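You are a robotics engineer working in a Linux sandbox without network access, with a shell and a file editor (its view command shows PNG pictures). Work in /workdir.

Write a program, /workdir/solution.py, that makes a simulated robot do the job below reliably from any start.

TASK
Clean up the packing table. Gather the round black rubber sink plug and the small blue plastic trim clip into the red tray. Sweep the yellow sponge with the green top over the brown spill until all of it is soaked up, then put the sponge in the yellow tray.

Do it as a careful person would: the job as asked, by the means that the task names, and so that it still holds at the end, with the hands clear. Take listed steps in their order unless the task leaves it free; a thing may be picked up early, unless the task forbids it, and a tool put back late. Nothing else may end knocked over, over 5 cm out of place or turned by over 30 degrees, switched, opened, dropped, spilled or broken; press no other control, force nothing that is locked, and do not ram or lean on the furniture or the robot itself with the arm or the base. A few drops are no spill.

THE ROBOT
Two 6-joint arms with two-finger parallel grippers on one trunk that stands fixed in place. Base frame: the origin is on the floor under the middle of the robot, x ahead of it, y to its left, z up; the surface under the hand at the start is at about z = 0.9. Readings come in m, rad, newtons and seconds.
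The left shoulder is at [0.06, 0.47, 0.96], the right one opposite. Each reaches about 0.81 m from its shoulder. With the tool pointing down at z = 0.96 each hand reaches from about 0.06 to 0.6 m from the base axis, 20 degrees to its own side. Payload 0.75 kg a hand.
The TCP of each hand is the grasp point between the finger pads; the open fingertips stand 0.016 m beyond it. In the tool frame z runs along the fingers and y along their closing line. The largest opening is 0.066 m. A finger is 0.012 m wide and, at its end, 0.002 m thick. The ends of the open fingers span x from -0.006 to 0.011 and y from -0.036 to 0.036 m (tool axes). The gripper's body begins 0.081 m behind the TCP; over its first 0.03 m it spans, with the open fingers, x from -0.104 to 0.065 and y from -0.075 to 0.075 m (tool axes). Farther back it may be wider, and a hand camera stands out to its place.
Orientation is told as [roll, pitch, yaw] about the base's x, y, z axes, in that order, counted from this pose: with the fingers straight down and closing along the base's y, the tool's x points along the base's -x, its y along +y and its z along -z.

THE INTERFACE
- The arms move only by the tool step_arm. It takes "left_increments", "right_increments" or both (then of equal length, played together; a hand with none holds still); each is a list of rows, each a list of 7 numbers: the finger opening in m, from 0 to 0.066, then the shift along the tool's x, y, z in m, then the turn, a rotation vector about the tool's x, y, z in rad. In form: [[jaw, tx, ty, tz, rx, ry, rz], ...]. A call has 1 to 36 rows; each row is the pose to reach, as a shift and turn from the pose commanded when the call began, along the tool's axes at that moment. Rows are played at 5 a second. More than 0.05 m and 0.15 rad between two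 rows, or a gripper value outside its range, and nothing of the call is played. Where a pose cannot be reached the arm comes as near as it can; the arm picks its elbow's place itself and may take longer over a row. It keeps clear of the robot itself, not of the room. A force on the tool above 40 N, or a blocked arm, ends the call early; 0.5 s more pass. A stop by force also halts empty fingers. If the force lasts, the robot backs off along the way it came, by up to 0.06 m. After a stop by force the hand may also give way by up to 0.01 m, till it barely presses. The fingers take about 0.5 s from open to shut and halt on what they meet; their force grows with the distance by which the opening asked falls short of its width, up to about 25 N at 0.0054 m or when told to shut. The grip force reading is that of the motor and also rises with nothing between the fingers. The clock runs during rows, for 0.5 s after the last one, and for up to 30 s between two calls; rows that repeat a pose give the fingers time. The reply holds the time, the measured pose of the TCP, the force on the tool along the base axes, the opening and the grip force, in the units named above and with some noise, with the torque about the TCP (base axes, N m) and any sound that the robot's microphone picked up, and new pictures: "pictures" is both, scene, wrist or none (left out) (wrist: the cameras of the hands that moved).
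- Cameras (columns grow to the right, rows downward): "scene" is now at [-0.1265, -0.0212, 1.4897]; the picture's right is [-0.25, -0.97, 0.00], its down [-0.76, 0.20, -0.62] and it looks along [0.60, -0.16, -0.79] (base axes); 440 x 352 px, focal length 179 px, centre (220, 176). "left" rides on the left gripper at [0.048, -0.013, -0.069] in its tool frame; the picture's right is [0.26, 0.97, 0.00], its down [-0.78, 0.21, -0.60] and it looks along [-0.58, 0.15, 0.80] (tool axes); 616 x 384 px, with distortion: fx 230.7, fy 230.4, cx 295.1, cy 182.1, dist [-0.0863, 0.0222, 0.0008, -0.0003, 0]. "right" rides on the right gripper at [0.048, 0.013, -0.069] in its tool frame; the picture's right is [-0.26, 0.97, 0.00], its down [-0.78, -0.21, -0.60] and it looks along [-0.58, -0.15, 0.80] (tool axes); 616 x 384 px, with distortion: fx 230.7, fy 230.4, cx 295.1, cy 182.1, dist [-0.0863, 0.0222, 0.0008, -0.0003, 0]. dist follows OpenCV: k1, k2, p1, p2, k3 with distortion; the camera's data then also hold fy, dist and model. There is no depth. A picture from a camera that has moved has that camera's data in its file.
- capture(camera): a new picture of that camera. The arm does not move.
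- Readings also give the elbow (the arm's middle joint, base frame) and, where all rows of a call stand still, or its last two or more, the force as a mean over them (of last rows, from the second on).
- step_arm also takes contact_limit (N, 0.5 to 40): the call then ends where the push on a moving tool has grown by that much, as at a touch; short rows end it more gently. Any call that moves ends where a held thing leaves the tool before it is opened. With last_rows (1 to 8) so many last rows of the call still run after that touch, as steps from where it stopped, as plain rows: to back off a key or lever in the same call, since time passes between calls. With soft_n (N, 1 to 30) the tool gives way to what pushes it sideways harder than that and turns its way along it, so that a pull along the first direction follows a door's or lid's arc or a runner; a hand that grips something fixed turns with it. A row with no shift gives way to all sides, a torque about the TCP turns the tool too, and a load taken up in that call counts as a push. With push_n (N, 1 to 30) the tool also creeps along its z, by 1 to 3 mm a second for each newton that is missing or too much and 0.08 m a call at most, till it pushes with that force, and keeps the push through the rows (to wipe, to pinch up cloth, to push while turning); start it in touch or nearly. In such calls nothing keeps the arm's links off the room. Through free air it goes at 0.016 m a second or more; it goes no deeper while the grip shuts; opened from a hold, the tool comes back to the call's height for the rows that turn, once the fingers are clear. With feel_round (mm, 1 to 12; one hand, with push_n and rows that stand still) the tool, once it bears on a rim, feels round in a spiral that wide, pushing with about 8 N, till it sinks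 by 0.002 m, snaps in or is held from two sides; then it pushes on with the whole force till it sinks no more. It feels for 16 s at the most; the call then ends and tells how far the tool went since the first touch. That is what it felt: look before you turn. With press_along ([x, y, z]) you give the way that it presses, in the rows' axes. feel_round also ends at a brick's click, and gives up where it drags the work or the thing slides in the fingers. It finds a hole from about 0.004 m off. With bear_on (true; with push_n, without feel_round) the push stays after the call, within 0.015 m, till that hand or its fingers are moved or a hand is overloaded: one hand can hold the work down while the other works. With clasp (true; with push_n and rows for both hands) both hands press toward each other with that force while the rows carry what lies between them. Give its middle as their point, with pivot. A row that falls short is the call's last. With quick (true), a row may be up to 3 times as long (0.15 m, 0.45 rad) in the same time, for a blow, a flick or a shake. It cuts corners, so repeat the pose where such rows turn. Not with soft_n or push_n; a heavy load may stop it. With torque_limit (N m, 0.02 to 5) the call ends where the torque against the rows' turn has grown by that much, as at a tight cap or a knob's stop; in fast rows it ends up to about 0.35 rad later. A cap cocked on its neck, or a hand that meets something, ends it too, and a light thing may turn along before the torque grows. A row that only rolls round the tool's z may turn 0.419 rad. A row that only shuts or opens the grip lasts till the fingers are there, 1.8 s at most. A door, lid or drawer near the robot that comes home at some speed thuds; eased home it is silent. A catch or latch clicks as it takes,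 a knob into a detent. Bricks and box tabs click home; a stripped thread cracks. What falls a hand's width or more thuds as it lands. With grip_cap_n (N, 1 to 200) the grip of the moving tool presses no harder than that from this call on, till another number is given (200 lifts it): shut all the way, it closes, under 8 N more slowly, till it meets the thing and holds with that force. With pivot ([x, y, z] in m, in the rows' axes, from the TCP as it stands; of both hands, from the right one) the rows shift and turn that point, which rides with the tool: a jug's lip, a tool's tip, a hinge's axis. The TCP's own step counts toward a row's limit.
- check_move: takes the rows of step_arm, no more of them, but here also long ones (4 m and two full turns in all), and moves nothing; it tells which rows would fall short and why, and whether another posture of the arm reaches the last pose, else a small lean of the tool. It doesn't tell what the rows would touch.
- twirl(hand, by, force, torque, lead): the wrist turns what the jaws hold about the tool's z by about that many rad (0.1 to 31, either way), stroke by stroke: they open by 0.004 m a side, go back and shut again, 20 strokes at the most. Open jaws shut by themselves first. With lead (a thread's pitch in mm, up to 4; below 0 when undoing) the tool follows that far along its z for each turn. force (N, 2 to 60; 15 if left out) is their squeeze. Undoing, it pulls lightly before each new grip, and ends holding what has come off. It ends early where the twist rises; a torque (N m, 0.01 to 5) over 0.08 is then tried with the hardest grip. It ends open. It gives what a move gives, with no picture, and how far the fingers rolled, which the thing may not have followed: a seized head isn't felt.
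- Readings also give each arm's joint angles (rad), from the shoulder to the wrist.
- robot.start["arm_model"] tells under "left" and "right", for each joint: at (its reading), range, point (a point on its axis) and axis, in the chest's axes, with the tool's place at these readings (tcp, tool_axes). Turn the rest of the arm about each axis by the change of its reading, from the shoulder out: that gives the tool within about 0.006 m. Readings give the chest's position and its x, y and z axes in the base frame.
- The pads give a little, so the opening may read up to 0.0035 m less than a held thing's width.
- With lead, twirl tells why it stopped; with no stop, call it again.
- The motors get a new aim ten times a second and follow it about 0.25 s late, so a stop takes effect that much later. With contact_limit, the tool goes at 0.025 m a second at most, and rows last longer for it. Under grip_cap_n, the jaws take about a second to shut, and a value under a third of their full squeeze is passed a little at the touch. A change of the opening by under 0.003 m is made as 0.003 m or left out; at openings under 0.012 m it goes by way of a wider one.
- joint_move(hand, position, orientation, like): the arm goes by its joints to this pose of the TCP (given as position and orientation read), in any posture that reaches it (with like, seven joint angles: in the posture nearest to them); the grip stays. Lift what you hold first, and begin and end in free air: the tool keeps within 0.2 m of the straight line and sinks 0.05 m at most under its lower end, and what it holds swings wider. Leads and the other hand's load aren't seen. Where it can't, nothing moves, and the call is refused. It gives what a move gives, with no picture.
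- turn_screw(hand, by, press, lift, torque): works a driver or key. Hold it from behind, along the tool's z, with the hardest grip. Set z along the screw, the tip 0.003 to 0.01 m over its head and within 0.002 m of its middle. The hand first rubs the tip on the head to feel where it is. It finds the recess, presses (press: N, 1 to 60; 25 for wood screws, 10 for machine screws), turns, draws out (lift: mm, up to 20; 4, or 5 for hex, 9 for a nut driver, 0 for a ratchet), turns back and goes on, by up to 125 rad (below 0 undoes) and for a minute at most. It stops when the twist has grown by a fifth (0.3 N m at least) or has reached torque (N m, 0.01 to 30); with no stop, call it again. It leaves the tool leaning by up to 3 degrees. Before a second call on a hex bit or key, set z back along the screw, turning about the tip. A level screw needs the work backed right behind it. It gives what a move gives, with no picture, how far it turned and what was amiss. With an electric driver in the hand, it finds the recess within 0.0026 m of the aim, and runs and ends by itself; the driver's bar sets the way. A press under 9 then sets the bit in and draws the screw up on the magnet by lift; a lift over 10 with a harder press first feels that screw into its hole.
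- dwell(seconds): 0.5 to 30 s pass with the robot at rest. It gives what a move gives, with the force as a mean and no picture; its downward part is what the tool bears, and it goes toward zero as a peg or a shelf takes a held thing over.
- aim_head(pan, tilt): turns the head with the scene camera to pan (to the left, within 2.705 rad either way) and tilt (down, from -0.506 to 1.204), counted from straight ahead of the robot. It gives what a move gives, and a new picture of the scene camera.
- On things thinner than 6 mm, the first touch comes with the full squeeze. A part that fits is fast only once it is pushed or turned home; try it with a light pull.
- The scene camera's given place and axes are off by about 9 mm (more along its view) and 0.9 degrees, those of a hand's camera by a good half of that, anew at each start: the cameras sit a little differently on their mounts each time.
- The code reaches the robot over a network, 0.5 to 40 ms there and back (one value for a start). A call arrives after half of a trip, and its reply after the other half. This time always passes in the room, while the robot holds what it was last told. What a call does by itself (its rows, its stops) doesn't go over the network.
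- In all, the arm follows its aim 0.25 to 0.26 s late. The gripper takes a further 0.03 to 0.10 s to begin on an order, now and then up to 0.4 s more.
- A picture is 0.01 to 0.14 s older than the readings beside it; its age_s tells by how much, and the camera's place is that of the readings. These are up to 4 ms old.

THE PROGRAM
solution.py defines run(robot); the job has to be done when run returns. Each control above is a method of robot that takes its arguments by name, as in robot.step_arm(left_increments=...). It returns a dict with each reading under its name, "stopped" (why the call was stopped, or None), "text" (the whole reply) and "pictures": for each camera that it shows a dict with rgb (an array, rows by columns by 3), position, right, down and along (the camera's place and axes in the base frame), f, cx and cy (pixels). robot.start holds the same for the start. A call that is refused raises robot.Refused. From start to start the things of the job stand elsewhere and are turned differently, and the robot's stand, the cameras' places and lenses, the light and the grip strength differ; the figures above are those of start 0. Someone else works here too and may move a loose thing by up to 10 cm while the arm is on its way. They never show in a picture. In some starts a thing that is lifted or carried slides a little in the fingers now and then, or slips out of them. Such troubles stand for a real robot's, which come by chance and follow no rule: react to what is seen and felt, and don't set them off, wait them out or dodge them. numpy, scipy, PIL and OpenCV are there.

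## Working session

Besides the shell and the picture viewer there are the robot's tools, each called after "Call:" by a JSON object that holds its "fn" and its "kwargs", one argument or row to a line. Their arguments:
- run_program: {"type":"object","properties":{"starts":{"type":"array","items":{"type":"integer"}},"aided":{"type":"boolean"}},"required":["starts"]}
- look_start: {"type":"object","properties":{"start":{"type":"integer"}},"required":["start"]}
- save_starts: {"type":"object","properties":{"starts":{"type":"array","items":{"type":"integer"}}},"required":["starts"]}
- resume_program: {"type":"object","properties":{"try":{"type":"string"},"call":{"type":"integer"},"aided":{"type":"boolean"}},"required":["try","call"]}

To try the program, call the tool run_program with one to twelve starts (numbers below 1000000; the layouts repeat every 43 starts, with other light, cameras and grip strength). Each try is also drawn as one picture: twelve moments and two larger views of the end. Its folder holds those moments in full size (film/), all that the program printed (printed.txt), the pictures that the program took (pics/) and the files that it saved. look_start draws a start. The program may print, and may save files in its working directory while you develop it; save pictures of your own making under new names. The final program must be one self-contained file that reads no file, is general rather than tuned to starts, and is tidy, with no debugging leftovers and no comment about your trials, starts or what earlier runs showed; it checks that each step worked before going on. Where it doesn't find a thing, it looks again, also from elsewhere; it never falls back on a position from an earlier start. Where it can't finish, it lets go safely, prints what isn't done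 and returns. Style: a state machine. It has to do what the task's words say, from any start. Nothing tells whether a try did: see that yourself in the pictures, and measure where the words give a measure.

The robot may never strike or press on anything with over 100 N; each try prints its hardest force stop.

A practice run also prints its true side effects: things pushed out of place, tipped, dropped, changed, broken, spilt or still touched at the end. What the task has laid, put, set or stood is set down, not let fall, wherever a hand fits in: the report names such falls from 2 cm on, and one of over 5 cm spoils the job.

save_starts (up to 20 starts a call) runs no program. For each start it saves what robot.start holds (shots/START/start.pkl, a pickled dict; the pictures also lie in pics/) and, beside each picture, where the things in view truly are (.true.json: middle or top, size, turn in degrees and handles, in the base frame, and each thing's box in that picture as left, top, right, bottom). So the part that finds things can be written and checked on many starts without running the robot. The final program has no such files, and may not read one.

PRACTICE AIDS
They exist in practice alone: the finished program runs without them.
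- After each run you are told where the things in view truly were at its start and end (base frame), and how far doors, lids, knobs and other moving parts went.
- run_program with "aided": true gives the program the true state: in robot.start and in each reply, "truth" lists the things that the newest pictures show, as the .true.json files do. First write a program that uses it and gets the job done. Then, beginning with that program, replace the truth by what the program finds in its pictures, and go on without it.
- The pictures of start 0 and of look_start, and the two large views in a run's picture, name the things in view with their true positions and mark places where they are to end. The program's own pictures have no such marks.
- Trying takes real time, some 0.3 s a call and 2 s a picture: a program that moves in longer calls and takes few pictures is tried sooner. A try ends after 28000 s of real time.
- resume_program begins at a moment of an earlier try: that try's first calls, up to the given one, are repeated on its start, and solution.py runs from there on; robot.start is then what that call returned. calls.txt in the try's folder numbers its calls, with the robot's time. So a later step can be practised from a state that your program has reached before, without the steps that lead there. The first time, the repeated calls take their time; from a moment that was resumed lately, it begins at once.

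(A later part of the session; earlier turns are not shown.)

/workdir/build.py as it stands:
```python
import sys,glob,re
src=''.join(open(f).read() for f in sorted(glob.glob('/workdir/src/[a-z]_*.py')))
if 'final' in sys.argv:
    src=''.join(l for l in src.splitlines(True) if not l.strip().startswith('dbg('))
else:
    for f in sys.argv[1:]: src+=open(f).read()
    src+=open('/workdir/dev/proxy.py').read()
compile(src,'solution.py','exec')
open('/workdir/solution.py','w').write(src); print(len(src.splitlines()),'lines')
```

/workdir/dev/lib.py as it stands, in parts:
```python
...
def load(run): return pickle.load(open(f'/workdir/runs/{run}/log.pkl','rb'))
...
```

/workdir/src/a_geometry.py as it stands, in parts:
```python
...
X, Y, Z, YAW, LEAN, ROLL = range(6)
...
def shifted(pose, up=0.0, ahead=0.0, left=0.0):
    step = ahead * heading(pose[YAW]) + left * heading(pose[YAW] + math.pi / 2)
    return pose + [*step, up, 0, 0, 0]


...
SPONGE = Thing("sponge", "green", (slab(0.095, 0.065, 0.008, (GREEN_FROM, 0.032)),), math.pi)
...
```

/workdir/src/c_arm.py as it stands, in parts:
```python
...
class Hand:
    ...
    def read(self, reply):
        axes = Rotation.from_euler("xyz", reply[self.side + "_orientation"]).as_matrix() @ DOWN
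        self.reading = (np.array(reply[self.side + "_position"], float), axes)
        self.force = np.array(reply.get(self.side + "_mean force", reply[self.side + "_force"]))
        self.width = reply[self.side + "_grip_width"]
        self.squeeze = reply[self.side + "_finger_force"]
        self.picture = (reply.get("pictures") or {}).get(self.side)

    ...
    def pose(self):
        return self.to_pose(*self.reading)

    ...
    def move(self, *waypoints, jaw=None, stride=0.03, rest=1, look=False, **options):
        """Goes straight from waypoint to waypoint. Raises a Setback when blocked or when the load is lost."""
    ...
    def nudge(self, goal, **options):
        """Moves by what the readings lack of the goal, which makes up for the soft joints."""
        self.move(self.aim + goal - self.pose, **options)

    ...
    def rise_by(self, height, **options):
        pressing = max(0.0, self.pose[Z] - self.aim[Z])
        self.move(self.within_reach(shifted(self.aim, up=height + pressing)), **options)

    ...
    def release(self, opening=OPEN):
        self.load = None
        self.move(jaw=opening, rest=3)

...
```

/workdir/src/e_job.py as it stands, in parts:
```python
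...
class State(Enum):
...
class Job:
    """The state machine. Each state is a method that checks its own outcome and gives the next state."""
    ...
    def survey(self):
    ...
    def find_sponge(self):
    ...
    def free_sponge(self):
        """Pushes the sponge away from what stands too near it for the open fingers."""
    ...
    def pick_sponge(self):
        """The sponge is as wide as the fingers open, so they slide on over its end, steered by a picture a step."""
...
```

```bash
cd /workdir; cat src/d_planning.py
```

```text
# ---------------------------------------------------------------- choosing poses

def hand_outline(opening):
    """Points on the fingers and on the gripper's body, in the tool's axes."""
    fingers = [[x, side * (opening / 2 + thick), TIP - s] for s in np.arange(0, 0.085, 0.005) for side in (1, -1)
               for x in (-0.006 - 0.28 * s, 0, 0.006 + 0.3 * s) for thick in (0, min(0.002 + 0.55 * s, 0.04))]
    body = itertools.product(np.linspace(-0.104, 0.065, 7), np.linspace(-0.075, 0.075, 7), [-0.081])
    camera = itertools.product((0.047, 0.073), (-0.028, 0, 0.028), [-0.065])
    return np.array(fingers), np.array([*body, *camera])


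def carried(poses, points):
    return poses[:, None, :3] + np.einsum("nij,pj->npi", tool_axes(poses), points)


def clearance(poses, opening, obstacles, tray=None):
    """For each pose, the room round the hand. The fingers are to go inside `tray`, one of the obstacles."""
    fingers, body = (carried(poses, points) for points in hand_outline(opening))
    gaps = [body[..., Z].min(1) - TABLE]
    for thing, place in obstacles.items():
        gaps += [thing.gap(fingers, place, thing is tray).min(1), thing.gap(body, place).min(1)]
    return np.min(gaps, 0)


def choose(slack, room, cost, ample=0.012):
    """The index of the option that is easiest to reach and has the most room, up to what is ample, for its cost."""
    if slack.max() < LEAST_SLACK:
        raise Setback("it lies out of reach")
    best = int(np.argmax(np.where(slack >= LEAST_SLACK, 0.5 * slack + np.minimum(room, ample) - cost, -np.inf)))
    dbg('    choose: slack %.4f room %.4f cost %.4f' % (slack[best], room[best], cost[best]))
    return best


def plan_pick(hand, part, place, opening, obstacles):
    """The pose for pinching a small part, with the fingertips on the table."""
    bearing = hand.bearing(place)
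    if part is PLUG:
        yaws = [(bearing + turn, 0.002 * abs(turn)) for turn in np.linspace(-1.75, 1.75, 15)]
    else:
        yaws = [(bearing + wrap(place[2] + quarter * math.pi / 2 + skew - bearing), 0.012 * abs(skew) + 0.01 * (quarter % 2))
                for quarter in range(4) for skew in (-0.4, -0.2, 0, 0.2, 0.4)]
        yaws = [(yaw, cost + 0.001 * abs(yaw - bearing)) for yaw, cost in yaws]
    poses, costs = [], []
    for (yaw, cost), lean, short in itertools.product(yaws, np.arange(-0.2, 0.9, 0.025), (0, 0.006)):
        ahead = 0.008 * math.tan(lean) - 0.006 * math.sin(lean) * abs(math.tan(lean)) - short
        poses.append(pointing(place[:2] + ahead * heading(yaw), 0.006 * abs(math.sin(lean)), yaw, lean))
        costs.append(cost + 0.01 * abs(lean) + short)
    poses = np.array(poses)
    return poses[choose(hand.slack(poses), clearance(poses, opening, obstacles), np.array(costs))]


def plan_set_down(hand, part, grip, opening, tray, obstacles, neighbour):
    """The pose for setting a part on the red tray's floor, to one side, clear of the part that is there."""
    bearing = hand.bearing(tray)
    steps = np.linspace(-0.032, 0.032, 9)
    spots = tray[:2] + np.array(list(itertools.product(steps, steps))) @ rot(UP * tray[2])[:2, :2].T
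    yaws = bearing + wrap(tray[2] - bearing, math.pi / 8) + np.arange(-4, 5) * math.pi / 8
    leans = np.arange(0, 0.9, 0.08)
    options = np.array([[*spot, yaw, lean] for spot, yaw, lean in itertools.product(spots, yaws, leans)])
    xy, yaw, lean = options[:, :2], options[:, 2], options[:, 3]
    radius = part.size[:2].max()
    height = WALL + np.maximum(0.006 * np.sin(lean), radius * np.abs(np.sin(lean - grip[LEAN])))
    poses = np.array([pointing(*option) for option in zip(xy, height, yaw, lean)])
    slack = hand.slack(poses + [0, 0, 0.03, 0, 0, 0])
    room = np.full(len(poses), -1.0)
    room[slack > 0] = clearance(poses[slack > 0], opening, obstacles, RED_TRAY)
    room = np.minimum(room, RED_TRAY.size[X] - WALL - radius - np.abs(in_frame(xy, tray)).max(1))
    cost = 0.004 * np.abs(lean - grip[LEAN]) + 0.0005 * np.abs(yaw - bearing)
    if neighbour is None:
        cost -= 0.35 * np.linalg.norm(xy - tray[:2], axis=1)
    else:
        cost -= 0.35 * np.minimum(np.linalg.norm(xy - neighbour[:2], axis=1), 0.045)
    return poses[choose(slack, room, cost, ample=0.005)]


def beside_sponge(place, yaw, lean, along):
    """A pose on the ramp that leads the fingers down on either side of the sponge, so far along it from its middle."""
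    height = max(0.02 - 0.8 * (along + 0.05), GRIP_HEIGHT) + 0.006 * math.sin(lean)
    return shifted(pointing(place, height, yaw + wrap(place[2] - yaw, math.pi), lean), ahead=along)


def plan_slide(hand, place, wanted_lean, obstacles):
    """The yaw and lean for sliding the open fingers over an end of the sponge, the lean to grip it, and the room."""
    bearing = hand.bearing(place)
    options = [(bearing + wrap(place[2] + turn - bearing), min(lean, most), lean)
               for turn in (0, math.pi) for lean in np.arange(0, 0.66, 0.05) for most in (0.0, 0.1, 0.2, 0.4, 0.6)]
    poses = np.array([beside_sponge(place, yaw, lean, along) for yaw, first, last in options
                      for along, lean in ((-0.1, first), (-0.07, first), (-0.04, first), (-0.01, first), (0.0, last))])
    slack = hand.slack(poses).reshape(len(options), -1).min(1)
    room = clearance(poses, OPEN, obstacles).reshape(len(options), -1).min(1)
    cost = [0.02 * abs(last - wanted_lean) + 0.01 * abs(first - 0.2) + 0.002 * abs(yaw - bearing)
            for yaw, first, last in options]
    best = choose(slack, room, np.array(cost))
    return *options[best], room[best]


def plan_wipe(hand, spill, grip, ahead, obstacles, nearness):
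    """Strokes side by side that take the sponge over every point of the spill, each as its two end poses."""
    centre, plans, covers = spill.mean(0), [], []
    half = np.array([SPONGE.size[X] - 0.004, SPONGE_SQUEEZE / 2 + 0.002])
    rim = slab(2 * half[X], 2 * half[Y], 0.008, [0.0])[:, :2]
    rim = np.vstack([rim, (rim * [1, 0]), (rim * [0, 1])])
    for yaw in hand.bearing(centre) + np.linspace(-1.6, 1.6, 17):
        points = in_frame(spill, np.r_[centre, yaw])
        low, high = points.min(0), points.max(0)
        reach = max((high[Y] - low[Y]) / 2 - 0.005, 0.015)
        alongs = np.arange(min(low[X], high[X] - 0.06), high[X] - 0.005, 0.003)
        strokes, cover = [], np.full(len(points), -1.0)
        for left in (low[Y] + high[Y]) / 2 + np.linspace(-reach, reach, 5):
            poses = np.array([shifted(np.r_[centre, grip[Z], yaw, grip[LEAN], grip[ROLL]], ahead=along - ahead, left=left)
                              for along in alongs])
            free = (hand.slack(poses) > LEAST_SLACK) & (clearance(poses, SPONGE_SQUEEZE, obstacles) > 0.004 - nearness)
            turn = rot(UP * yaw)[:2, :2]
            edges = poses[:, None, :2] + (rim + [ahead, 0]) @ turn.T
            edges = np.concatenate([edges, np.full((*edges.shape[:2], 1), TABLE)], -1)
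            for thing, place in obstacles.items():
                free &= thing.gap(edges, place).min(1) > 0.008 - nearness
            if free.any():
                first = int(np.argmax(free))
                last = first + int(np.argmin(np.r_[free[first:], False])) - 1
                strokes.append((poses[first], poses[last]))
                inside = np.c_[points[:, X] - alongs[first] + half[X], alongs[last] + half[X] - points[:, X],
                               half[Y] - np.abs(points[:, Y] - left)]
                cover = np.maximum(cover, inside.min(1))
        plans.append(strokes)
        covers.append(min(cover.min(), 0.015) + 0.001 * len(strokes))
    best = choose(np.array([AMPLE_SLACK * bool(strokes) for strokes in plans]), np.zeros(len(plans)),
                  0.001 * np.abs(np.linspace(-1.6, 1.6, 17)) - covers)
    return plans[best]


def plan_stow(hand, grip, ahead, tray):
    """The pose that lays the held sponge as flat and as far from the yellow tray's walls as the arm allows."""
    bearing = hand.bearing(tray)
    rim = slab(2 * SPONGE.size[X], 2 * SPONGE.size[Y], 0.008, [0.0])[:, :2]
    below = drawn_back(grip, -TIP)[Z] - TABLE
    poses, rooms, costs = [], [], []
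    for yaw in bearing + wrap(tray[2] - bearing, math.pi / 24) + np.arange(-10, 11) * math.pi / 24:
        edge = in_frame(tray[:2] + rim @ rot(UP * yaw)[:2, :2].T, tray)
        for tilt in np.arange(-0.3, 0.7, 0.025):
            end = -math.copysign(SPONGE.size[X], tilt)
            low_edge = rot(UP * tilt)[:2, :2] @ [ahead + end, -below]
            poses.append(pointing(tray[:2] + (end - low_edge[0]) * heading(yaw), WALL - low_edge[1], yaw, grip[LEAN] + tilt))
            rooms.append(YELLOW_TRAY.size[X] - WALL - np.abs(edge).max())
            costs.append(0.015 * abs(tilt) + 0.0005 * abs(yaw - bearing))
    poses = np.array(poses)
    room = np.minimum(rooms, clearance(poses, OPEN, {YELLOW_TRAY: tray}, YELLOW_TRAY))
    return poses[choose(hand.slack(poses + [0, 0, 0.01, 0, 0, 0]), room, np.array(costs))]


def plan_push(hand, place, obstacles):
    """The pose beside the sponge, and the step from it, that push the sponge to where the open fingers have room."""
    bearing = hand.bearing(place)
    poses, steps, costs = [], [], []
    for quarter, length in itertools.product(range(4), (0.045, 0.09)):
        side = place[2] + quarter * math.pi / 2
        goal = place - [*(length * heading(side)), 0]
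        gap = min(thing.gap(np.vstack(SPONGE.placed(goal)), at).min() for thing, at in obstacles.items())
        if gap < 0.005 or goal[X] < min(place[X] - 0.01, 0.36) or distance(goal, hand.shoulder) > 0.6:
            continue
        gain = min(plan_slide(hand, goal, 0.2, obstacles)[-1], 0.012)
        for turn, lean, apart in itertools.product((0, math.pi), np.arange(-0.4, 0.51, 0.1), (0.014, 0.009, 0.004)):
            overhang = max(0.0, 0.02 * lean * math.cos(turn))
            spot = place[:2] + (SPONGE.size[quarter % 2] + apart + overhang) * heading(side)
            poses.append(pointing(spot, 0.014, bearing + wrap(side + turn - bearing), lean))
            steps.append(np.r_[-(length + 0.006) * heading(side), 0, 0, 0, 0])
            costs.append(0.002 * abs(lean) + 0.001 * abs(poses[-1][YAW] - bearing) + 0.05 * length - 0.5 * (gain + apart))
    if not poses:
        raise Setback("the sponge is hemmed in")
    poses = np.array(poses)
    best = choose(hand.slack(poses), clearance(poses, PUSHING, obstacles), np.array(costs), ample=0.006)
    return poses[best], steps[best]
```

```bash
cd /workdir; cat src/e_job.py
```

```text
# ---------------------------------------------------------------- the job

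class State(Enum):
    SURVEY = auto()
    FIND_PART = auto()
    PICK_PART = auto()
    SET_DOWN_PART = auto()
    FIND_TRAY = auto()
    MAP_SPILL = auto()
    FIND_SPONGE = auto()
    FREE_SPONGE = auto()
    PICK_SPONGE = auto()
    WIPE = auto()
    CHECK_SPILL = auto()
    STOW_SPONGE = auto()
    CHECK_SPONGE = auto()
    TUCK_SPONGE = auto()
    WITHDRAW = auto()
    DONE = auto()


PARKED = {"left": (0.22, 0.47, 1.12, -0.5, 0, 0), "right": (0.22, -0.47, 1.14, 0.5, 0, 0)}
LOOKOUTS = {"left": ((0.30, 0.12), (0.27, 0.29), (0.44, 0.30), (0.43, 0.10), (0.22, 0.10), (0.32, -0.03)),
            "right": ((0.30, -0.25), (0.43, -0.22), (0.30, -0.08), (0.22, -0.22), (0.42, -0.06))}
WATCH = np.array([0.33, 0.27, 1.10, -1.0, 0, 0])
TABLE_MIDDLE = (0.43, -0.05)
SPONGE_CARRY = 0.075
ATTEMPTS = 8


class Job:
    """The state machine. Each state is a method that checks its own outcome and gives the next state."""

    def __init__(self, robot):
        self.robot = robot
        self.left, self.right = Hand(robot, "left"), Hand(robot, "right")
        self.goals = [PLUG, CLIP, "spill", SPONGE]
        self.visits, self.undone = Counter(), []
        self.grip = self.spill = self.spill_outline = self.slide = self.lie = None
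        self.spill_offset = self.tray_offset = self.witness = None
        self.tray_found = False
        self.ahead = 0.0

    def run(self):
        state = State.SURVEY
        while state is not State.DONE:
            dbg('STATE', state.name)
            self.visits[state] += 1
            try:
                state = getattr(self, state.name.lower())() if self.visits[state] <= ATTEMPTS else self.give_up()
            except (Setback, self.robot.Refused) as setback:
                print(f"{state.name}: {setback}")
                dbg('SETBACK', setback)
                self.make_safe(let_go=False)
                state = self.resume()
        print("Not done: " + ", ".join(self.undone) if self.undone else "The job is done.")

    def resume(self):
        """The state from which the present goal is pursued, by what the hands hold."""
        if not self.goals:
            return State.WITHDRAW
        if self.goals[0] in (PLUG, CLIP):
            return State.SET_DOWN_PART if self.left.load else State.FIND_PART
        if not self.tray_found:
            return State.FIND_TRAY
        if self.goals[0] == "spill" and self.spill is None:
            return State.MAP_SPILL
        if not self.right.load:
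            return State.FIND_SPONGE
        return State.WIPE if self.goals[0] == "spill" else State.STOW_SPONGE

    def next_goal(self):
        self.goals.pop(0)
        self.visits.clear()
        return self.resume()

    def give_up(self):
        if not self.goals:
            self.undone.append("withdrawing the hands")
            return State.DONE
        goal = self.goals[0]
        self.undone.append("wiping up the spill" if goal == "spill" else f"putting away the {goal.name}")
        self.make_safe(let_go=goal != "spill")
        return self.next_goal()

    def make_safe(self, let_go):
        """Lifts the hands off the table. What they hold is kept, or set down where they are."""
        for hand in (self.left, self.right):
            try:
                if hand.holding() and let_go:
                    hand.lower(np.r_[hand.pose[:Z], self.grip[Z], hand.pose[YAW:]])
                if hand.load and (let_go or not hand.holding()):
                    hand.release(hand.width + 0.007)
                if hand is self.right and not hand.load and hand.jaw == SPONGE_SQUEEZE:
                    hand.release()
                height = self.grip[Z] + 0.03 if hand.load else TABLE + 0.1
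                if hand.pose[Z] < height:
                    hand.rise_by(height - hand.pose[Z])
                if not hand.load and hand.jaw < OPEN:
                    hand.move(jaw=OPEN, rest=2)
            except (Setback, self.robot.Refused) as setback:
                print(f"While making the {hand.side} hand safe: {setback}")

    # ---- finding things

    def park(self, hand):
        goal = hand.within_reach(np.array(PARKED[hand.side]))
        if distance(hand.aim, goal) > 0.01 and not hand.load:
            hand.travel(goal, height=0.18, look=hand.calibrations < CALIBRATIONS)
            if hand.calibrations < CALIBRATIONS:
                hand.look()

    def head_view(self):
        self.park(self.left)
        self.park(self.right)
        return View(self.robot.aim_head(pan=0.0, tilt=0.8)["pictures"]["scene"])

    def hints(self, hand, thing):
        """Where a thing may be: where it was last seen, and what the head and the lookouts show."""
        def likely(view):
            return [blob.place for blob in candidates(view, thing)[:2] if blob.match > 0.4]

        if thing in hand.places:
            yield hand.places[thing]
        if thing is not CLIP:
            yield from likely(self.head_view())
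        for spot in LOOKOUTS[hand.side]:
            hand.travel(np.r_[spot, TABLE + 0.2, 0, 0, 0], look=True)
            yield from likely(hand.look())

    def locate(self, hand, thing):
        """Brings the hand's camera over a thing and measures its place."""
        small = thing in (PLUG, CLIP)
        for hint in self.hints(hand, thing):
            for _ in range(2):
                try:
                    hand.travel(hand.above(hint, 0.13 if small else 0.17), look=True)
                except Setback:
                    break
                place = hand.see(thing, hint, FINE if small else COARSE)
                if place is None:
                    break
                if distance(place, hint) < 0.04:
                    return place
                hint = place
        raise Setback(f"the {thing.name} is nowhere to be seen")

    def survey(self):
        view = self.head_view()
        places = {}
        for thing in (RED_TRAY, YELLOW_TRAY, SPONGE, PLUG, CARTON_END):
            blobs = [b for b in candidates(view, thing) if b.match > 0.4
                     and all(distance(b.place, place) > 0.04 for place in places.values())]
            if blobs:
                places[thing] = blobs[0].place
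        if CARTON_END in places:
            end = places.pop(CARTON_END)
            away = heading(end[2]) * np.sign(heading(end[2]) @ (end[:2] - view.position[:2]))
            places[CARTON] = end + [*(CARTON.size[X] * away), 0]
        dbg('    head', {thing.name: place for thing, place in places.items()})
        self.left.places.update(places)
        self.right.places.update(places)
        return self.resume()

    # ---- gathering the plug and the clip

    def in_red_tray(self, part):
        tray = self.locate(self.left, RED_TRAY)
        blobs = [b for b in candidates(self.left.look(), part) if b.match > 0.3 and RED_TRAY.holds(tray, b.place)]
        dbg('    in tray', part.name, [(b.place, round(b.match, 2)) for b in blobs])
        if blobs:
            self.left.places[part] = blobs[0].place
        return bool(blobs)

    def find_part(self):
        if self.in_red_tray(self.goals[0]):
            return self.next_goal()
        self.locate(self.left, self.goals[0])
        return State.PICK_PART

    def pick_part(self):
        hand, part = self.left, self.goals[0]
        opening, least, most, gentle = (OPEN, 0.036, 0.054, 10) if part is PLUG else (0.042, 0.004, 0.027, 4)
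        place = hand.places[part]
        goal = plan_pick(hand, part, place, opening, hand.obstacles)
        hand.travel(drawn_back(goal, 0.08), look=True)
        place = hand.confirm(part, within=0.025)
        goal = plan_pick(hand, part, place, opening, hand.obstacles)
        hand.move(drawn_back(goal, 0.08), drawn_back(goal, 0.04), look=True)
        goal[:2] += hand.confirm(part)[:2] - place[:2]
        hand.move(jaw=opening)
        if hand.lower(goal) > 0.012:
            raise Setback(f"the fingers met something above the {part.name}")
        hand.move(jaw=0.0, rest=3, grip_cap_n=15)
        if not least < hand.width < most:
            hand.release(opening)
            raise Setback(f"the fingers missed the {part.name}")
        hand.load, self.grip = part, hand.pose
        hand.rise_by(0.005, grip_cap_n=gentle)
        return State.SET_DOWN_PART

    def set_down_part(self):
        hand, part = self.left, self.goals[0]
        height = self.grip[Z] - TABLE + 0.065
        tray, opening = hand.places[RED_TRAY], min(hand.width + 0.007, OPEN)
        lookout = shifted(hand.above(tray, 0.065), ahead=-0.035)
        hand.travel(np.r_[lookout[:Z], TABLE + height, lookout[YAW:]], height=height, look=True)
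        tray = hand.confirm(RED_TRAY, within=0.03)
        neighbour = hand.places.get(PLUG) if part is CLIP else None
        goal = plan_set_down(hand, part, self.grip, opening, tray, hand.obstacles, neighbour)
        hand.travel(shifted(goal, up=0.055), height=height)
        hand.nudge(shifted(goal, up=0.045))
        if hand.lower(goal) > 0.018:
            raise Setback(f"the {part.name} met something above the tray's floor")
        hand.release(opening)
        hand.rise_by(0.07)
        hand.move(jaw=OPEN)
        hand.places.pop(part)
        if not self.in_red_tray(part):
            raise Setback(f"the {part.name} is not in the red tray")
        return self.next_goal()

    # ---- wiping up the spill

    def find_tray(self):
        """Both hands measure the yellow tray, so that the left can later look for the right."""
        left, right = self.left, self.right
        tray = self.locate(right, YELLOW_TRAY)
        right.travel(shifted(right.above(tray, 0.08), ahead=-0.015), height=0.06, look=True)
        tray = right.confirm(YELLOW_TRAY, within=0.03)
        left.travel(WATCH, look=True)
        watched = left.see(YELLOW_TRAY, tray, COARSE)
        self.tray_found, self.tray_offset = True, None if watched is None else tray - watched
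        return self.resume()

    def view_of(self, centre, eye):
        """A picture of the table round a centre, by a hand or, with None, by the head."""
        if eye is None:
            return self.head_view()
        eye.travel(eye.above(centre, 0.15), look=True)
        return eye.look()

    def map_spill(self):
        """The right hand needs the spill's outline for wiping, and another camera for checking the wipe."""
        centre, radius, outlines = np.array(TABLE_MIDDLE), 0.25, {}
        for eye in (None, self.left, self.right):
            outline = find_spill(self.view_of(centre, eye), centre, radius, (eye or self.right).obstacles)
            if outline is not None:
                dbg('    spill', eye and eye.side, outline.mean(0), np.ptp(outline, axis=0), len(outline))
                self.spill = outlines[eye] = outline
                centre, radius = outline.mean(0), 0.12
            if eye is self.left:
                eye.travel(WATCH)
        if not outlines:
            raise Setback("the spill is nowhere to be seen")
        self.right.see(RED_TRAY, self.right.places.get(RED_TRAY))
        self.witness = self.left if self.left in outlines else None
        self.spill_outline = outlines.get(self.witness, self.spill)
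        self.spill_offset = centre - self.spill_outline.mean(0)
        return State.FIND_SPONGE

    def find_sponge(self):
        hand = self.right
        place = self.locate(hand, SPONGE)
        if self.goals[0] is SPONGE and YELLOW_TRAY.holds(hand.places[YELLOW_TRAY], place):
            return State.CHECK_SPONGE
        if CARTON in hand.places:
            hand.places[CARTON] = refine_carton(hand.look(), hand.places[CARTON])
        wanted_lean = np.clip(hand.above(hand.places[YELLOW_TRAY], 0.01)[LEAN], 0.2, 0.45)
        *self.slide, room = plan_slide(hand, place, wanted_lean, hand.obstacles)
        return State.PICK_SPONGE if room > 0.004 else State.FREE_SPONGE

    def free_sponge(self):
        """Pushes the sponge away from what stands too near it for the open fingers."""
        hand = self.right
        place = hand.places[SPONGE]
        start, step = plan_push(hand, place, hand.obstacles)
        hand.travel(pointing(place, 0, start[YAW], start[LEAN], back=0.12), look=True)
        start[:2] += hand.confirm(SPONGE, within=0.02)[:2] - place[:2]
        hand.travel(shifted(start, up=0.075), height=0.1, jaw=PUSHING)
        if hand.lower(start, beyond=0.0) > 0.012:
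            raise Setback("the fingers met something beside the sponge")
        hand.move(shifted(hand.pose, up=0.002) + step, stride=0.01)
        hand.move(hand.aim - 0.012 * step / np.linalg.norm(step))
        hand.rise_by(0.08)
        hand.move(jaw=OPEN)
        hand.places[SPONGE] = hand.places[SPONGE] + [*step[:2], 0]
        return State.FIND_SPONGE

    def pick_sponge(self):
        """The sponge is as wide as the fingers open, so they slide on over its end, steered by a picture a step."""
        hand, (yaw, first_lean, last_lean) = self.right, self.slide
        hand.travel(shifted(beside_sponge(hand.places[SPONGE], yaw, first_lean, -0.09), up=0.018), look=True)
        place = first = hand.confirm(SPONGE, within=0.02)
        hand.nudge(beside_sponge(place, yaw, first_lean, -0.08))
        along = -0.07
        for _ in range(20):
            hand.nudge(beside_sponge(place, yaw, first_lean, along), look=True)
            place = hand.confirm(SPONGE, within=0.02)
            skew = wrap(place[2] - hand.pose[YAW], math.pi)
            along, aside = in_frame(drawn_back(hand.pose, -TIP), np.r_[place[:2], hand.pose[YAW] + skew])
            dbg('    slide %.1f %.1f %.1f' % (along * 1000, aside * 1000, math.degrees(skew)))
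            if along > -0.016 or distance(place, first) > 0.03:
                break
            along += 0.007 if abs(aside) < 0.0015 and abs(skew) < 0.035 else 0.003
        if along > -0.025:
            hand.nudge(shifted(beside_sponge(place, yaw, last_lean, -0.008), up=0.002))
            hand.settle(beside_sponge(place, yaw, last_lean, -0.005))
            hand.move(jaw=SPONGE_SQUEEZE, rest=3)
            hand.move(rest=2, look=True)
            self.ahead = hand.sponge_ahead(hand.pose)
        if along <= -0.025 or hand.squeeze < 2.0 or abs(self.ahead) > 0.025:
            raise Setback("the fingers have no good hold of the sponge")
        hand.load, self.grip = SPONGE, hand.pose
        hand.rise_by(0.03)
        return self.resume()

    def wipe(self):
        hand = self.right
        strokes = plan_wipe(hand, self.spill, self.grip, self.ahead, hand.obstacles, 0.004 * self.visits[State.CHECK_SPILL])
        hand.travel(shifted(strokes[0][0], up=0.025), height=SPONGE_CARRY)
        hand.nudge(shifted(strokes[0][0], up=0.008))
        press = 0.005
        for start, end in strokes:
            hand.move(shifted(start, up=-press))
            for goal in (end, start):
                hand.move(shifted(goal, up=-press), stride=0.008)
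                press = float(np.clip(press + 0.5 * (hand.pose[Z] - self.grip[Z] + 0.004), -0.003, 0.011))
        hand.rise_by(0.04)
        return State.CHECK_SPILL

    def check_spill(self):
        left, right = self.left, self.right
        centre = self.spill_outline.mean(0)
        right.travel(np.r_[centre + [0.0, -0.18], self.grip[Z] + 0.03, 0.6, self.grip[LEAN:]], height=SPONGE_CARRY, look=True)
        self.ahead = right.sponge_ahead(self.grip)
        remains = remains_of(self.view_of(centre, self.witness), self.spill_outline)
        dbg('    remains', len(remains), remains.mean(0) if len(remains) else '')
        left.travel(WATCH, look=not len(remains))
        if not len(remains):
            return self.next_goal()
        self.spill = remains + self.spill_offset
        return State.WIPE

    # ---- putting the sponge away

    def stow_sponge(self):
        left, hand = self.left, self.right
        watched = left.see(YELLOW_TRAY, None, FINE)
        tray = hand.places[YELLOW_TRAY]
        if watched is not None and self.tray_offset is not None and distance(watched + self.tray_offset, tray) > 0.012:
            tray = hand.places[YELLOW_TRAY] = watched + self.tray_offset
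        goal = plan_stow(hand, self.grip, self.ahead, tray)
        hand.travel(shifted(goal, up=0.05), height=SPONGE_CARRY + 0.01, look=True)
        self.ahead = hand.sponge_ahead(self.grip)
        goal = plan_stow(hand, self.grip, self.ahead, tray)
        hand.nudge(shifted(goal, up=0.04))
        hand.lower(goal, beyond=0.0)
        hand.release()
        hand.move(shifted(hand.aim, up=0.007), shifted(hand.aim, up=0.033, ahead=-0.024), stride=0.006)
        hand.rise_by(0.035)
        hand.places[SPONGE] = np.r_[tray[:2], goal[YAW]]
        return State.CHECK_SPONGE

    def check_sponge(self):
        """The sponge has to lie flat between the walls."""
        hand, tray = self.right, self.right.places[YELLOW_TRAY]
        hand.travel(shifted(hand.above(tray, 0.12), ahead=-0.01), height=0.1, look=True)
        self.lie = sponge_lie(hand.look(), tray)
        if self.lie is None or not YELLOW_TRAY.holds(tray, self.lie[0]):
            raise Setback("the sponge is not in the yellow tray")
        top, normal = self.lie
        dbg('    sponge top', top, 'in tray', in_frame(top, tray), 'normal', normal)
        flat = normal[Z] > math.cos(0.13) and top[Z] < TABLE + SPONGE.size[Z] + 0.015
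        return self.next_goal() if flat else State.TUCK_SPONGE

    def tuck_sponge(self):
        """Presses in a sponge that rests on the rim, and draws it towards the tray's middle."""
        hand, tray, (top, _) = self.right, self.right.places[YELLOW_TRAY], self.lie
        off = top[:2] - tray[:2]
        spot = tray[:2] + off * min(1.0, 0.025 / np.linalg.norm(off))
        goal = pointing(spot, 0.012, hand.bearing(spot), hand.above(spot, 0.03)[LEAN])
        hand.travel(shifted(goal, up=0.06), height=0.08, jaw=0.02)
        hand.nudge(shifted(goal, up=0.045))
        hand.move(shifted(hand.aim, up=-0.045), stride=0.006)
        hand.move(hand.aim - [*off, 0, 0, 0, 0], stride=0.005)
        hand.rise_by(0.06)
        hand.move(jaw=OPEN)
        return State.CHECK_SPONGE

    def withdraw(self):
        self.park(self.right)
        self.park(self.left)
        return State.DONE


def run(robot):
    Job(robot).run()
```

```bash
cd /workdir; ls; ls dev; cat dev/proxy.py; cat dev/exp8.py; cat dev/exp9.py; cat tr.sh; cat dev/sum.py; cat dev/truth.py; cat dev/pics.py; ls tries 2>/dev/null | tail -30
```

```text
build.py
dev
geo.py
mont.py
pics
runs
shots
solution.py
src
start0
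tmp
tr.sh
base0.py
base1.py
core.py
d1.py
d10.py
d11.py
d2.py
d3.py
d4.py
d5.py
d6.py
d7.py
d8.py
d9.py
exp3.py
exp4.py
exp5.py
exp6.py
exp7.py
exp8.py
exp9.py
explib.py
kin.py
lib.py
pics.py
proxy.py
sp1.py
sp2.py
sum.py
t1.py
t2.py
tips.py
truth.py
vis1.py


import pickle as _pk
np.set_printoptions(precision=4,suppress=True,linewidth=220)
_trace=[]
def dbg(*a): _trace.append(' '.join(str(x) for x in a))
class Proxy:
    def __init__(s,robot): s._r=robot; s.start=robot.start; s.Refused=robot.Refused; s.log=[('start',{},dict(robot.start))]
    def __getattr__(s,n):
        f=getattr(s._r,n)
        def g(**k):
            r=f(**k); s.log.append((n,k,dict(r)))
            side='left' if 'left_increments' in k else 'right' if 'right_increments' in k else None
            if side:
                ex={a:b for a,b in k.items() if 'incr' not in a}
                short=[r[a] for a in r if 'out of reach' in a or 'sound' in a or 'hear' in a]
                dbg(f"  #{len(s.log)-1} {side[0]} t={r['t']:.1f} n={len(k[side+'_increments'])} p={r[side+'_position']} o={r[side+'_orientation']} F={r.get(side+'_mean force',r[side+'_force'])} w={r[side+'_grip_width']} ff={r[side+'_finger_force']} {'pic' if ex.pop('pictures',0) else ''} {ex or ''} {r['stopped'] or ''} {short or ''}")
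            else: dbg(f"  #{len(s.log)-1} {n} {k}")
            return r
        return g
    def dump(s):
        _pk.dump(s.log,open('log.pkl','wb')); open('trace.txt','w').write('\n'.join(_trace)+'\n')
_main=run
def run(robot):
    p=Proxy(robot)
    try: _main(p)
    finally: p.dump()

def run(robot):
    job=Job(robot); job.survey(); R=job.right
    rng=np.random.default_rng(int(robot.start['left_position'][0]*1e4))
    def tru():
        return np.array([t['centre'] for t in robot.log[-1][2]['truth'] if t['name']=='sponge'][0])
    def rel():
        pl=R.places[SPONGE].copy(); pl[2]=R.pose[YAW]+wrap(pl[2]-R.pose[YAW],math.pi)
        return np.r_[in_frame(drawn_back(R.pose,-TIP),pl),R.pose[YAW]-pl[2]]
    home=None
    for trial in range(10):
        mode='BC'[trial%2]
        try:
            job.find_sponge(); yaw,l0,l1=job.slide
            if home is None: home=R.places[SPONGE].copy()
            def beside(along,height=GRIP_HEIGHT,lean=l0): return beside_sponge(R,R.places[SPONGE],yaw,lean,along,height)
            t0=tru(); hist=[]
            if mode=='B':
                R.travel(beside(-0.05,0.07),look=True); R.confirm(SPONGE,0.02)
                R.move(beside(-0.083,0.05),beside(-0.083,0.02)); R.nudge(beside(-0.076))
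                along=-0.068; hs=lambda a:GRIP_HEIGHT
            else:
                R.travel(beside(-0.09,0.07),look=True); R.confirm(SPONGE,0.02)
                hs=lambda a:float(np.clip(0.02-0.8*(a+0.05),0.01,0.06))
                R.nudge(beside(-0.08,hs(-0.08))); along=-0.07
            for k in range(22):
                R.nudge(beside(along,hs(along)),look=True); R.confirm(SPONGE,0.02)
                r=rel(); hist.append('%d/%.1f/%.1f'%(r[0]*1000,r[1]*1000,np.degrees(r[2])))
                if r[0]>-0.016: break
                along=r[0]+(0.007 if abs(r[1])<0.0015 and abs(r[2])<0.035 else 0.003)
            print(trial,mode,'moved',((tru()-t0)*1000).round(),len(hist),' '.join(hist))
            R.nudge(beside(-0.008,GRIP_HEIGHT+0.002,l1)); R.settle(beside(-0.005,lean=l1))
            R.move(jaw=SPONGE_SQUEEZE,rest=3); R.move(rest=2,look=True); print('   ahead %.4f'%R.sponge_ahead(R.pose))
            g=R.pose; R.rise_by(0.02)
            new=np.r_[home[:2]+rng.uniform(-0.02,0.02,2)+[0.01,0.02],g[Z],rng.uniform(-0.5,1.2),g[LEAN:]]
            R.move(shifted(new,up=0.015)); R.nudge(new); R.release()
            R.move(shifted(R.aim,ahead=-0.065)); R.rise_by(0.06); R.places[SPONGE]=new[[X,Y,YAW]]
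        except Setback as e:
            print(trial,mode,'SETBACK',e,hist); R.release(); R.move(shifted(R.aim,ahead=-0.05)); R.rise_by(0.06)

def run(robot):
    R=Hand(robot,'right'); R.twist=rot(np.radians([0.3,-1.6,0])); R.rise=0.003
    L=Hand(robot,'left')
    L.travel(np.array([0.48,0.07,1.02,-0.9,0.7,0]),look=True)
    def tru(tag): print(tag,R.pose.round(4),[(t['centre'],t['top_z']) for t in robot.log[-1][2]['truth'] if t['name']=='sponge'])
    for k in range(1,8):
        R.move(R.within_reach(shifted(R.aim,up=0.009)),look=True); tru(k)
        if k in (3,5,7): L.move(look=True)
#!/bin/bash
# usage: tr.sh run from to   (brief trace without moves when 4th arg given)
f=/workdir/runs/$1/trace.txt
if [ -n "$4" ]; then awk -v a="$2" -v b="$3" '$0~a{f=1} f&&$0~b{exit} f{print}' $f | grep -v '^  #' | cut -c1-170
else awk -v a="$2" -v b="$3" '$0~a{f=1} f&&$0~b{exit} f{print}' $f | sed 's/ pic *//' | cut -c1-170; fi
import sys,pickle,glob,numpy as np,re
for d in sorted(glob.glob(f'/workdir/runs/{sys.argv[1]}_start*'),key=lambda d:int(d.split('start')[-1])):
    t=open(d+'/trace.txt').read().splitlines()
    st=[l.split()[1] for l in t if l.startswith('STATE')]
    ab={'SURVEY':'','FIND_PART':'f','PICK_PART':'p','SET_DOWN_PART':'d','FIND_TRAY':'Y','MAP_SPILL':'M','FIND_SPONGE':'F','FREE_SPONGE':'U','PICK_SPONGE':'P','WIPE':'W','CHECK_SPILL':'C','STOW_SPONGE':'S','CHECK_SPONGE':'K','TUCK_SPONGE':'T','WITHDRAW':'.'}
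    F=max([np.linalg.norm(eval(m[1])) for l in t for m in [re.search(r'F=(\[.*?\])',l)] if m])
    g=lambda key,k=None:[l.split(key)[1].split()[0] for l in t if l.strip().startswith(key)]
    low=[re.findall(r'-?\d*\.\d*',l)[2] for l in t if 'lowered' in l]
    print(d.split('/')[-1],''.join(ab.get(s,s) for s in st),'Fmax %.0f'%F,'low',[round(float(x)*1000) for x in low],'slides',len(g('slide')),'ahead',[round(float(x)*1000) for x in g('ahead')],'rem',g('remains'),'intray',[re.search(r'in tray (\[.*?\])',l)[1] for l in t if 'sponge top' in l])
import pickle,sys
log=pickle.load(open(f'/workdir/runs/{sys.argv[1]}/log.pkl','rb')); lo,hi=int(sys.argv[2]),int(sys.argv[3]); name=sys.argv[4]; last=None
for i,(n,k,r) in list(enumerate(log))[lo:hi+1]:
    t=[(t['centre'],t.get('yaw'),t.get('tilt'),t.get('top_z')) for t in r.get('truth',[]) if name in t['name']]
    if t!=last: print(i,t)
    last=t
import sys,pickle,cv2,numpy as np; sys.path.insert(0,'/workdir')
from mont import montage
run=sys.argv[1]; cols=int(sys.argv[2]); sc=float(sys.argv[3]); log=pickle.load(open(f'/workdir/runs/{run}/log.pkl','rb'))
idx=[]
for a in sys.argv[4:]:
    if '-' in a: lo,hi=a.split('-'); idx+=range(int(lo),min(int(hi)+1,len(log)))
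    else: idx.append(int(a))
ims=[];lab=[]
for i in idx:
    for c,p in (log[i][2].get('pictures') or {}).items(): ims.append(np.ascontiguousarray(p['rgb'][...,::-1])); lab.append(f'{i} {c}')
montage(ims,cols,'/workdir/tmp/a.png',sc,lab); print(lab)
```

```bash
cd /workdir; ls runs | tail -22; for r in 019_start0 020_start0; do echo $r; cat runs/$r/printed.txt | cut -c1-200 | head -20; done; ./tr.sh 018_start0 'STATE STOW' 'STATE FIND_SPONGE' | head -30
```

```text
014_start2
014_start4
015_start1
015_start5
015_start6
015_start7
015_start8
015_start9
016_start0
016_start6
016_start7
016_start8
017_start6
017_start7
018_start0
018_start10
018_start11
018_start12
018_start13
018_start7
019_start0
020_start0
019_start0
held [ 0.6195 -0.131   0.9433 -0.1991  0.8254  0.0033] [([0.637, -0.126, 0.92], 0.936)]
half [ 0.6197 -0.1307  0.9426 -0.196   0.8254  0.0012] [([0.637, -0.126, 0.92], 0.936)]
open [ 0.6198 -0.1309  0.9422 -0.196   0.8254  0.0012] [([0.637, -0.126, 0.92], 0.936)]
waited [ 0.6196 -0.131   0.9413 -0.1939  0.8255 -0.0009] [([0.637, -0.126, 0.92], 0.936)]
1 [ 0.6191 -0.1312  0.94   -0.1919  0.8245 -0.004 ] [([0.637, -0.126, 0.92], 0.936)]
2 [ 0.6131 -0.1309  0.9355 -0.1741  0.8096 -0.0329] [([0.636, -0.126, 0.92], 0.936)]
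3 [ 0.6094 -0.1298  0.9521 -0.1887  0.8185 -0.0172] [([0.636, -0.126, 0.92], 0.936)]
4 [ 0.6083 -0.128   0.9635 -0.2011  0.8254  0.0064] [([0.636, -0.126, 0.92], 0.936)]
5 [ 0.6054 -0.1275  0.9673 -0.194   0.8294  0.0041] [([0.636, -0.126, 0.92], 0.936)]
6 [ 0.6023 -0.1279  0.9693 -0.1877  0.8235 -0.0082] [([0.636, -0.126, 0.92], 0.936)]
7 [ 0.5985 -0.1266  0.9749 -0.1866  0.8205 -0.0093] [([0.636, -0.126, 0.92], 0.936)]
8 [ 0.5971 -0.1252  0.9836 -0.2012  0.8294  0.0124] [([0.636, -0.126, 0.92], 0.936)]
020_start0
1 [ 0.5966 -0.1289  0.9549 -0.1645  0.7947 -0.0525] [([0.63, -0.127, 0.923], 0.942)]
2 [ 0.5962 -0.129   0.9642 -0.1645  0.7947 -0.0515] [([0.629, -0.128, 0.928], 0.952)]
3 [ 0.5957 -0.1294  0.9725 -0.1645  0.7947 -0.0515] [([0.628, -0.132, 0.932], 0.96)]
4 [ 0.5959 -0.1286  0.9827 -0.1616  0.8018 -0.0455] [([0.625, -0.133, 0.938], 0.971)]
5 [ 0.5962 -0.1284  0.9922 -0.1638  0.8087 -0.0393] [([0.621, -0.132, 0.943], 0.98)]
6 [ 0.596  -0.1283  1.002  -0.1671  0.8187 -0.026 ] [([0.612, -0.14, 0.935], 0.965)]
7 [ 0.5961 -0.1282  1.0094 -0.1724  0.8287 -0.0157] [([0.612, -0.14, 0.935], 0.965)]
STATE STOW_SPONGE
    fit yellow tray [ 0.64   -0.1408  1.394 ] err [ 0.  -0.1] -0.0005 match 0.98 misfit 0.16 shown 0.89 belied 0.11
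    see yellow tray [ 0.64   -0.1408  1.394 ] twist [-1.7 -1.7  0. ] rise -0.0006
    choose: slack 0.0300 room 0.0095 cost 0.0060
  #129 r t=239.2 n=17 p=[0.6222, -0.1309, 0.9896] o=[0.017, -0.831, -0.188] F=[-19.65, -18.84, -4.77] w=0.0456 ff=5.5
    ahead 0.006566912287454894 0.008126357902111345
    choose: slack 0.0300 room 0.0095 cost 0.0060
  #130 r t=240.2 n=2 p=[0.6199, -0.1314, 0.9812] o=[-0.011, -0.806, -0.197] F=[-22.8, -22.5, -5.0] w=0.0456 ff=5.0
  #131 r t=241.3 n=3 p=[0.6203, -0.1293, 0.9717] o=[-0.009, -0.796, -0.201] F=[-19.11, -16.18, -2.58] w=0.0456 ff=5.4
  #132 r t=242.4 n=3 p=[0.6215, -0.1283, 0.963] o=[-0.003, -0.805, -0.195] F=[6.52, 6.32, 5.58] w=0.0456 ff=5.1
  #133 r t=243.5 n=3 p=[0.6212, -0.1307, 0.9557] o=[-0.009, -0.808, -0.203] F=[5.46, 5.68, 5.67] w=0.0456 ff=5.4
  #134 r t=244.6 n=3 p=[0.6192, -0.1306, 0.944] o=[-0.01, -0.801, -0.192] F=[6.73, 7.01, 5.35] w=0.0456 ff=5.5
  #135 r t=245.7 n=3 p=[0.6195, -0.1304, 0.9409] o=[-0.012, -0.801, -0.19] F=[-2.15, -1.35, 3.03] w=0.0456 ff=5.4
    lowered, off [-0.0013  0.0002  0.0006  0.0054 -0.0005 -0.0012]
  #136 r t=247.0 n=3 p=[0.6193, -0.1307, 0.9399] o=[-0.012, -0.798, -0.191] F=[-6.97, -5.61, 1.34] w=0.0656 ff=0.1
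  #137 r t=249.3 n=9 p=[0.5992, -0.1271, 0.9487] o=[-0.051, -0.775, -0.163] F=[23.3, 20.0, -1.3] w=0.0656 ff=0.0
  #138 r t=250.4 n=3 p=[0.5972, -0.1286, 0.9782] o=[-0.065, -0.77, -0.155] F=[-2.4, -3.3, -8.6] w=0.0656 ff=0.1
STATE CHECK_SPONGE
  #139 r t=253.3 n=12 p=[0.5756, -0.1741, 1.0011] o=[0.019, -0.405, 0.512] F=[-5.14, -2.07, -7.93] w=0.0656 ff=0.2
    fit sponge [ 0.5722 -0.1602  1.9651] err [ 21.3 -32.2] 0.007 match 0.34 misfit 0.25 shown 0.65 belied 0.33
SETBACK the sponge is not in the yellow tray
```

```bash
cd /workdir; cat > dev/stow.py <<'E'
import sys,pickle,glob,re,numpy as np
np.set_printoptions(precision=4,suppress=True,linewidth=200)
for d in sys.argv[1:]:
    log=pickle.load(open(f'/workdir/runs/{d}/log.pkl','rb')); t=open(f'/workdir/runs/{d}/trace.txt').read().splitlines()
    state=None; calls={}
    for l in t:
        if l.startswith('STATE'): state=l.split()[1]
        m=re.match(r'  #(\d+) r',l)
        if m: calls[int(m[1])]=state
    prev=None
    for i in sorted(calls):
        r=log[i][2]; w=r['right_grip_width']
        tag=None
        if prev is not None:
            pw=log[prev][2]['right_grip_width']
            if calls[i]=='PICK_SPONGE' and pw>0.06 and w<0.05: tag='grip'; j=i
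            if calls[i]=='STOW_SPONGE' and pw<0.05 and w>0.06: tag='release'; j=prev
        if tag:
            r=log[j][2]; s=[x for x in r.get('truth',[]) if x['name']=='sponge']
            p=r['right_position']; o=r['right_orientation']; lean=-o[1]
            print(d,tag,j,'lean %.2f'%lean,'tip z %.4f corner %.4f'%(p[2]-0.016*np.cos(lean),p[2]-0.016*np.cos(lean)-0.006*np.sin(lean)),[(x['centre'],x['top_z']) for x in s])
        prev=i
E
python3 dev/stow.py 016_start6 016_start8 018_start0 018_start7 018_start10 018_start11 018_start12 018_start13; python3 -c "
import pickle
log=pickle.load(open('/workdir/runs/018_start0/log.pkl','rb'))
print([x for x in log[129][2]['truth'] if x['name']=='sponge'])"; python3 dev/truth.py 018_start0 120 140 sponge;  python3 dev/truth.py 018_start7 120 175 sponge
```

```text
016_start6 grip 80 lean 0.42 tip z 0.9143 corner 0.9118 [([0.399, -0.157, 0.917], 0.933)]
016_start6 release 111 lean 0.66 tip z 0.9235 corner 0.9199 [([0.594, -0.074, 0.93], 0.955)]
016_start8 grip 143 lean 0.44 tip z 0.9096 corner 0.9071 [([0.431, -0.18, 0.917], 0.933)]
016_start8 release 173 lean 0.52 tip z 0.9140 corner 0.9110 [([0.597, -0.1, 0.923], 0.942)]
018_start0 grip 105 lean 0.43 tip z 0.9125 corner 0.9101 [([0.41, -0.262, 0.917], 0.933)]
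018_start0 release 135 lean 0.80 tip z 0.9298 corner 0.9255 [([0.631, -0.124, 0.936], 0.967)]
018_start0 grip 163 lean 0.43 tip z 0.9142 corner 0.9118 [([0.54, -0.213, 0.917], 0.933)]
018_start0 release 174 lean 0.81 tip z 0.9310 corner 0.9267 [([0.631, -0.124, 0.936], 0.967)]
018_start7 grip 89 lean 0.24 tip z 0.9132 corner 0.9117 [([0.352, -0.262, 0.916], 0.933)]
018_start7 release 118 lean 0.26 tip z 0.9182 corner 0.9167 [([0.53, -0.114, 0.921], 0.937)]
018_start10 grip 99 lean 0.31 tip z 0.9136 corner 0.9117 [([0.392, -0.159, 0.916], 0.933)]
018_start10 release 127 lean 0.32 tip z 0.9156 corner 0.9137 [([0.571, -0.134, 0.92], 0.936)]
018_start11 grip 82 lean 0.23 tip z 0.9130 corner 0.9117 [([0.403, -0.213, 0.916], 0.933)]
018_start11 release 111 lean 0.21 tip z 0.9140 corner 0.9128 [([0.557, -0.171, 0.92], 0.936)]
018_start12 grip 85 lean 0.30 tip z 0.9122 corner 0.9104 [([0.374, -0.284, 0.917], 0.933)]
018_start12 release 115 lean 0.58 tip z 0.9256 corner 0.9223 [([0.598, -0.109, 0.933], 0.961)]
018_start13 grip 92 lean 0.46 tip z 0.9125 corner 0.9098 [([0.424, -0.295, 0.916], 0.932)]
018_start13 release 125 lean 0.67 tip z 0.9234 corner 0.9197 [([0.667, -0.194, 0.926], 0.949)]
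[{'name': 'sponge', 'centre': [0.634, -0.125, 0.986], 'corners': [[0.584, -0.147, 0.981], [0.675, -0.161, 0.992], [0.683, -0.1, 0.991], [0.592, -0.091, 0.981]], 'top_z': 1.018}]
120 [([0.374, -0.093, 0.916], None, None, 0.932)]
121 [([0.349, -0.132, 0.916], None, None, 0.934)]
122 [([0.339, -0.129, 0.916], None, None, 0.933)]
123 [([0.356, -0.093, 0.916], None, None, 0.932)]
124 [([0.335, -0.123, 0.916], None, None, 0.934)]
125 [([0.331, -0.129, 0.938], None, None, 0.955)]
126 [([0.384, -0.278, 0.95], None, None, 0.967)]
127 [([0.383, -0.278, 0.949], None, None, 0.966)]
128 [([0.383, -0.278, 0.948], None, None, 0.966)]
129 [([0.634, -0.125, 0.986], None, None, 1.018)]
130 [([0.631, -0.126, 0.977], None, None, 1.009)]
131 [([0.632, -0.124, 0.967], None, None, 0.998)]
132 [([0.633, -0.122, 0.958], None, None, 0.99)]
133 [([0.632, -0.125, 0.951], None, None, 0.983)]
134 [([0.63, -0.124, 0.939], None, None, 0.97)]
135 [([0.631, -0.124, 0.936], None, None, 0.967)]
136 [([0.637, -0.126, 0.92], None, None, 0.936)]
137 [([0.634, -0.125, 0.922], None, None, 0.939)]
138 [([0.626, -0.133, 0.937], None, None, 0.97)]
139 [([0.593, -0.161, 0.952], None, None, 0.993)]
140 [([0.58, -0.183, 0.982], None, None, 1.031)]
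120 [([0.527, -0.116, 0.922], None, None, 0.94)]
121 [([0.518, -0.126, 0.933], None, None, 0.963)]
125 [([0.52, -0.124, 0.924], None, None, 0.957)]
126 [([0.526, -0.118, 0.924], None, None, 0.956)]
127 [([0.528, -0.116, 0.92], None, None, 0.936)]
```

```bash
cd /workdir; cat > dev/exp10.py <<'E'

def run(robot):
    job=Job(robot); job.survey(); R=job.right; job.goals=['spill',SPONGE]
    rng=np.random.default_rng(int(robot.start['left_position'][0]*1e4))
    def tru():
        return np.array([t['centre']+[t['top_z']] for t in robot.log[-1][2]['truth'] if t['name']=='sponge'][0])
    home=None
    modes=['slow','fast','quick','diag']
    off=int(rng.integers(4))
    for trial in range(8):
        mode=modes[(trial+off)%4]
        try:
            st=job.find_sponge()
            if st is State.FREE_SPONGE: job.free_sponge(); job.find_sponge()
            job.pick_sponge()
            g=job.grip
            if home is None: home=np.r_[R.places[SPONGE][:2]+[0.01,0.08]]
            new=np.r_[home[:2]+rng.uniform(-0.015,0.015,2),g[Z],rng.uniform(-0.1,0.8),g[LEAN:]]
            R.move(shifted(new,up=0.015)); R.nudge(new); R.release()
            R.nudge(shifted(R.pose,left=0.003*rng.choice([-1,1]))); R.move(look=True)
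            t0=tru()
            if mode=='slow': R.move(shifted(R.aim,up=0.045,ahead=-0.01),stride=0.006,look=True)
            if mode=='fast': R.move(shifted(R.aim,up=0.045,ahead=-0.01),stride=0.049,look=True)
            if mode=='quick': R.move(shifted(R.aim,up=0.075,ahead=-0.017),stride=0.14,look=True,quick=True)
            if mode=='diag': R.move(shifted(R.aim,up=0.04,ahead=-0.028),stride=0.0495,look=True)
            t1=tru(); print(trial,mode,'moved',((t1-t0)*1000).round(),'z %.3f'%R.pose[Z])
            if t1[3]>0.94: R.move(shifted(R.aim,up=-0.03)); R.move(shifted(R.aim,ahead=-0.06))
            R.rise_by(0.04); R.places[SPONGE]=new[[X,Y,YAW]]
        except Setback as e:
            print(trial,mode,'SETBACK',e); R.release(); R.move(shifted(R.aim,ahead=-0.05)); R.rise_by(0.06)
E
python3 build.py dev/exp10.py
```

```text
1255 lines
```

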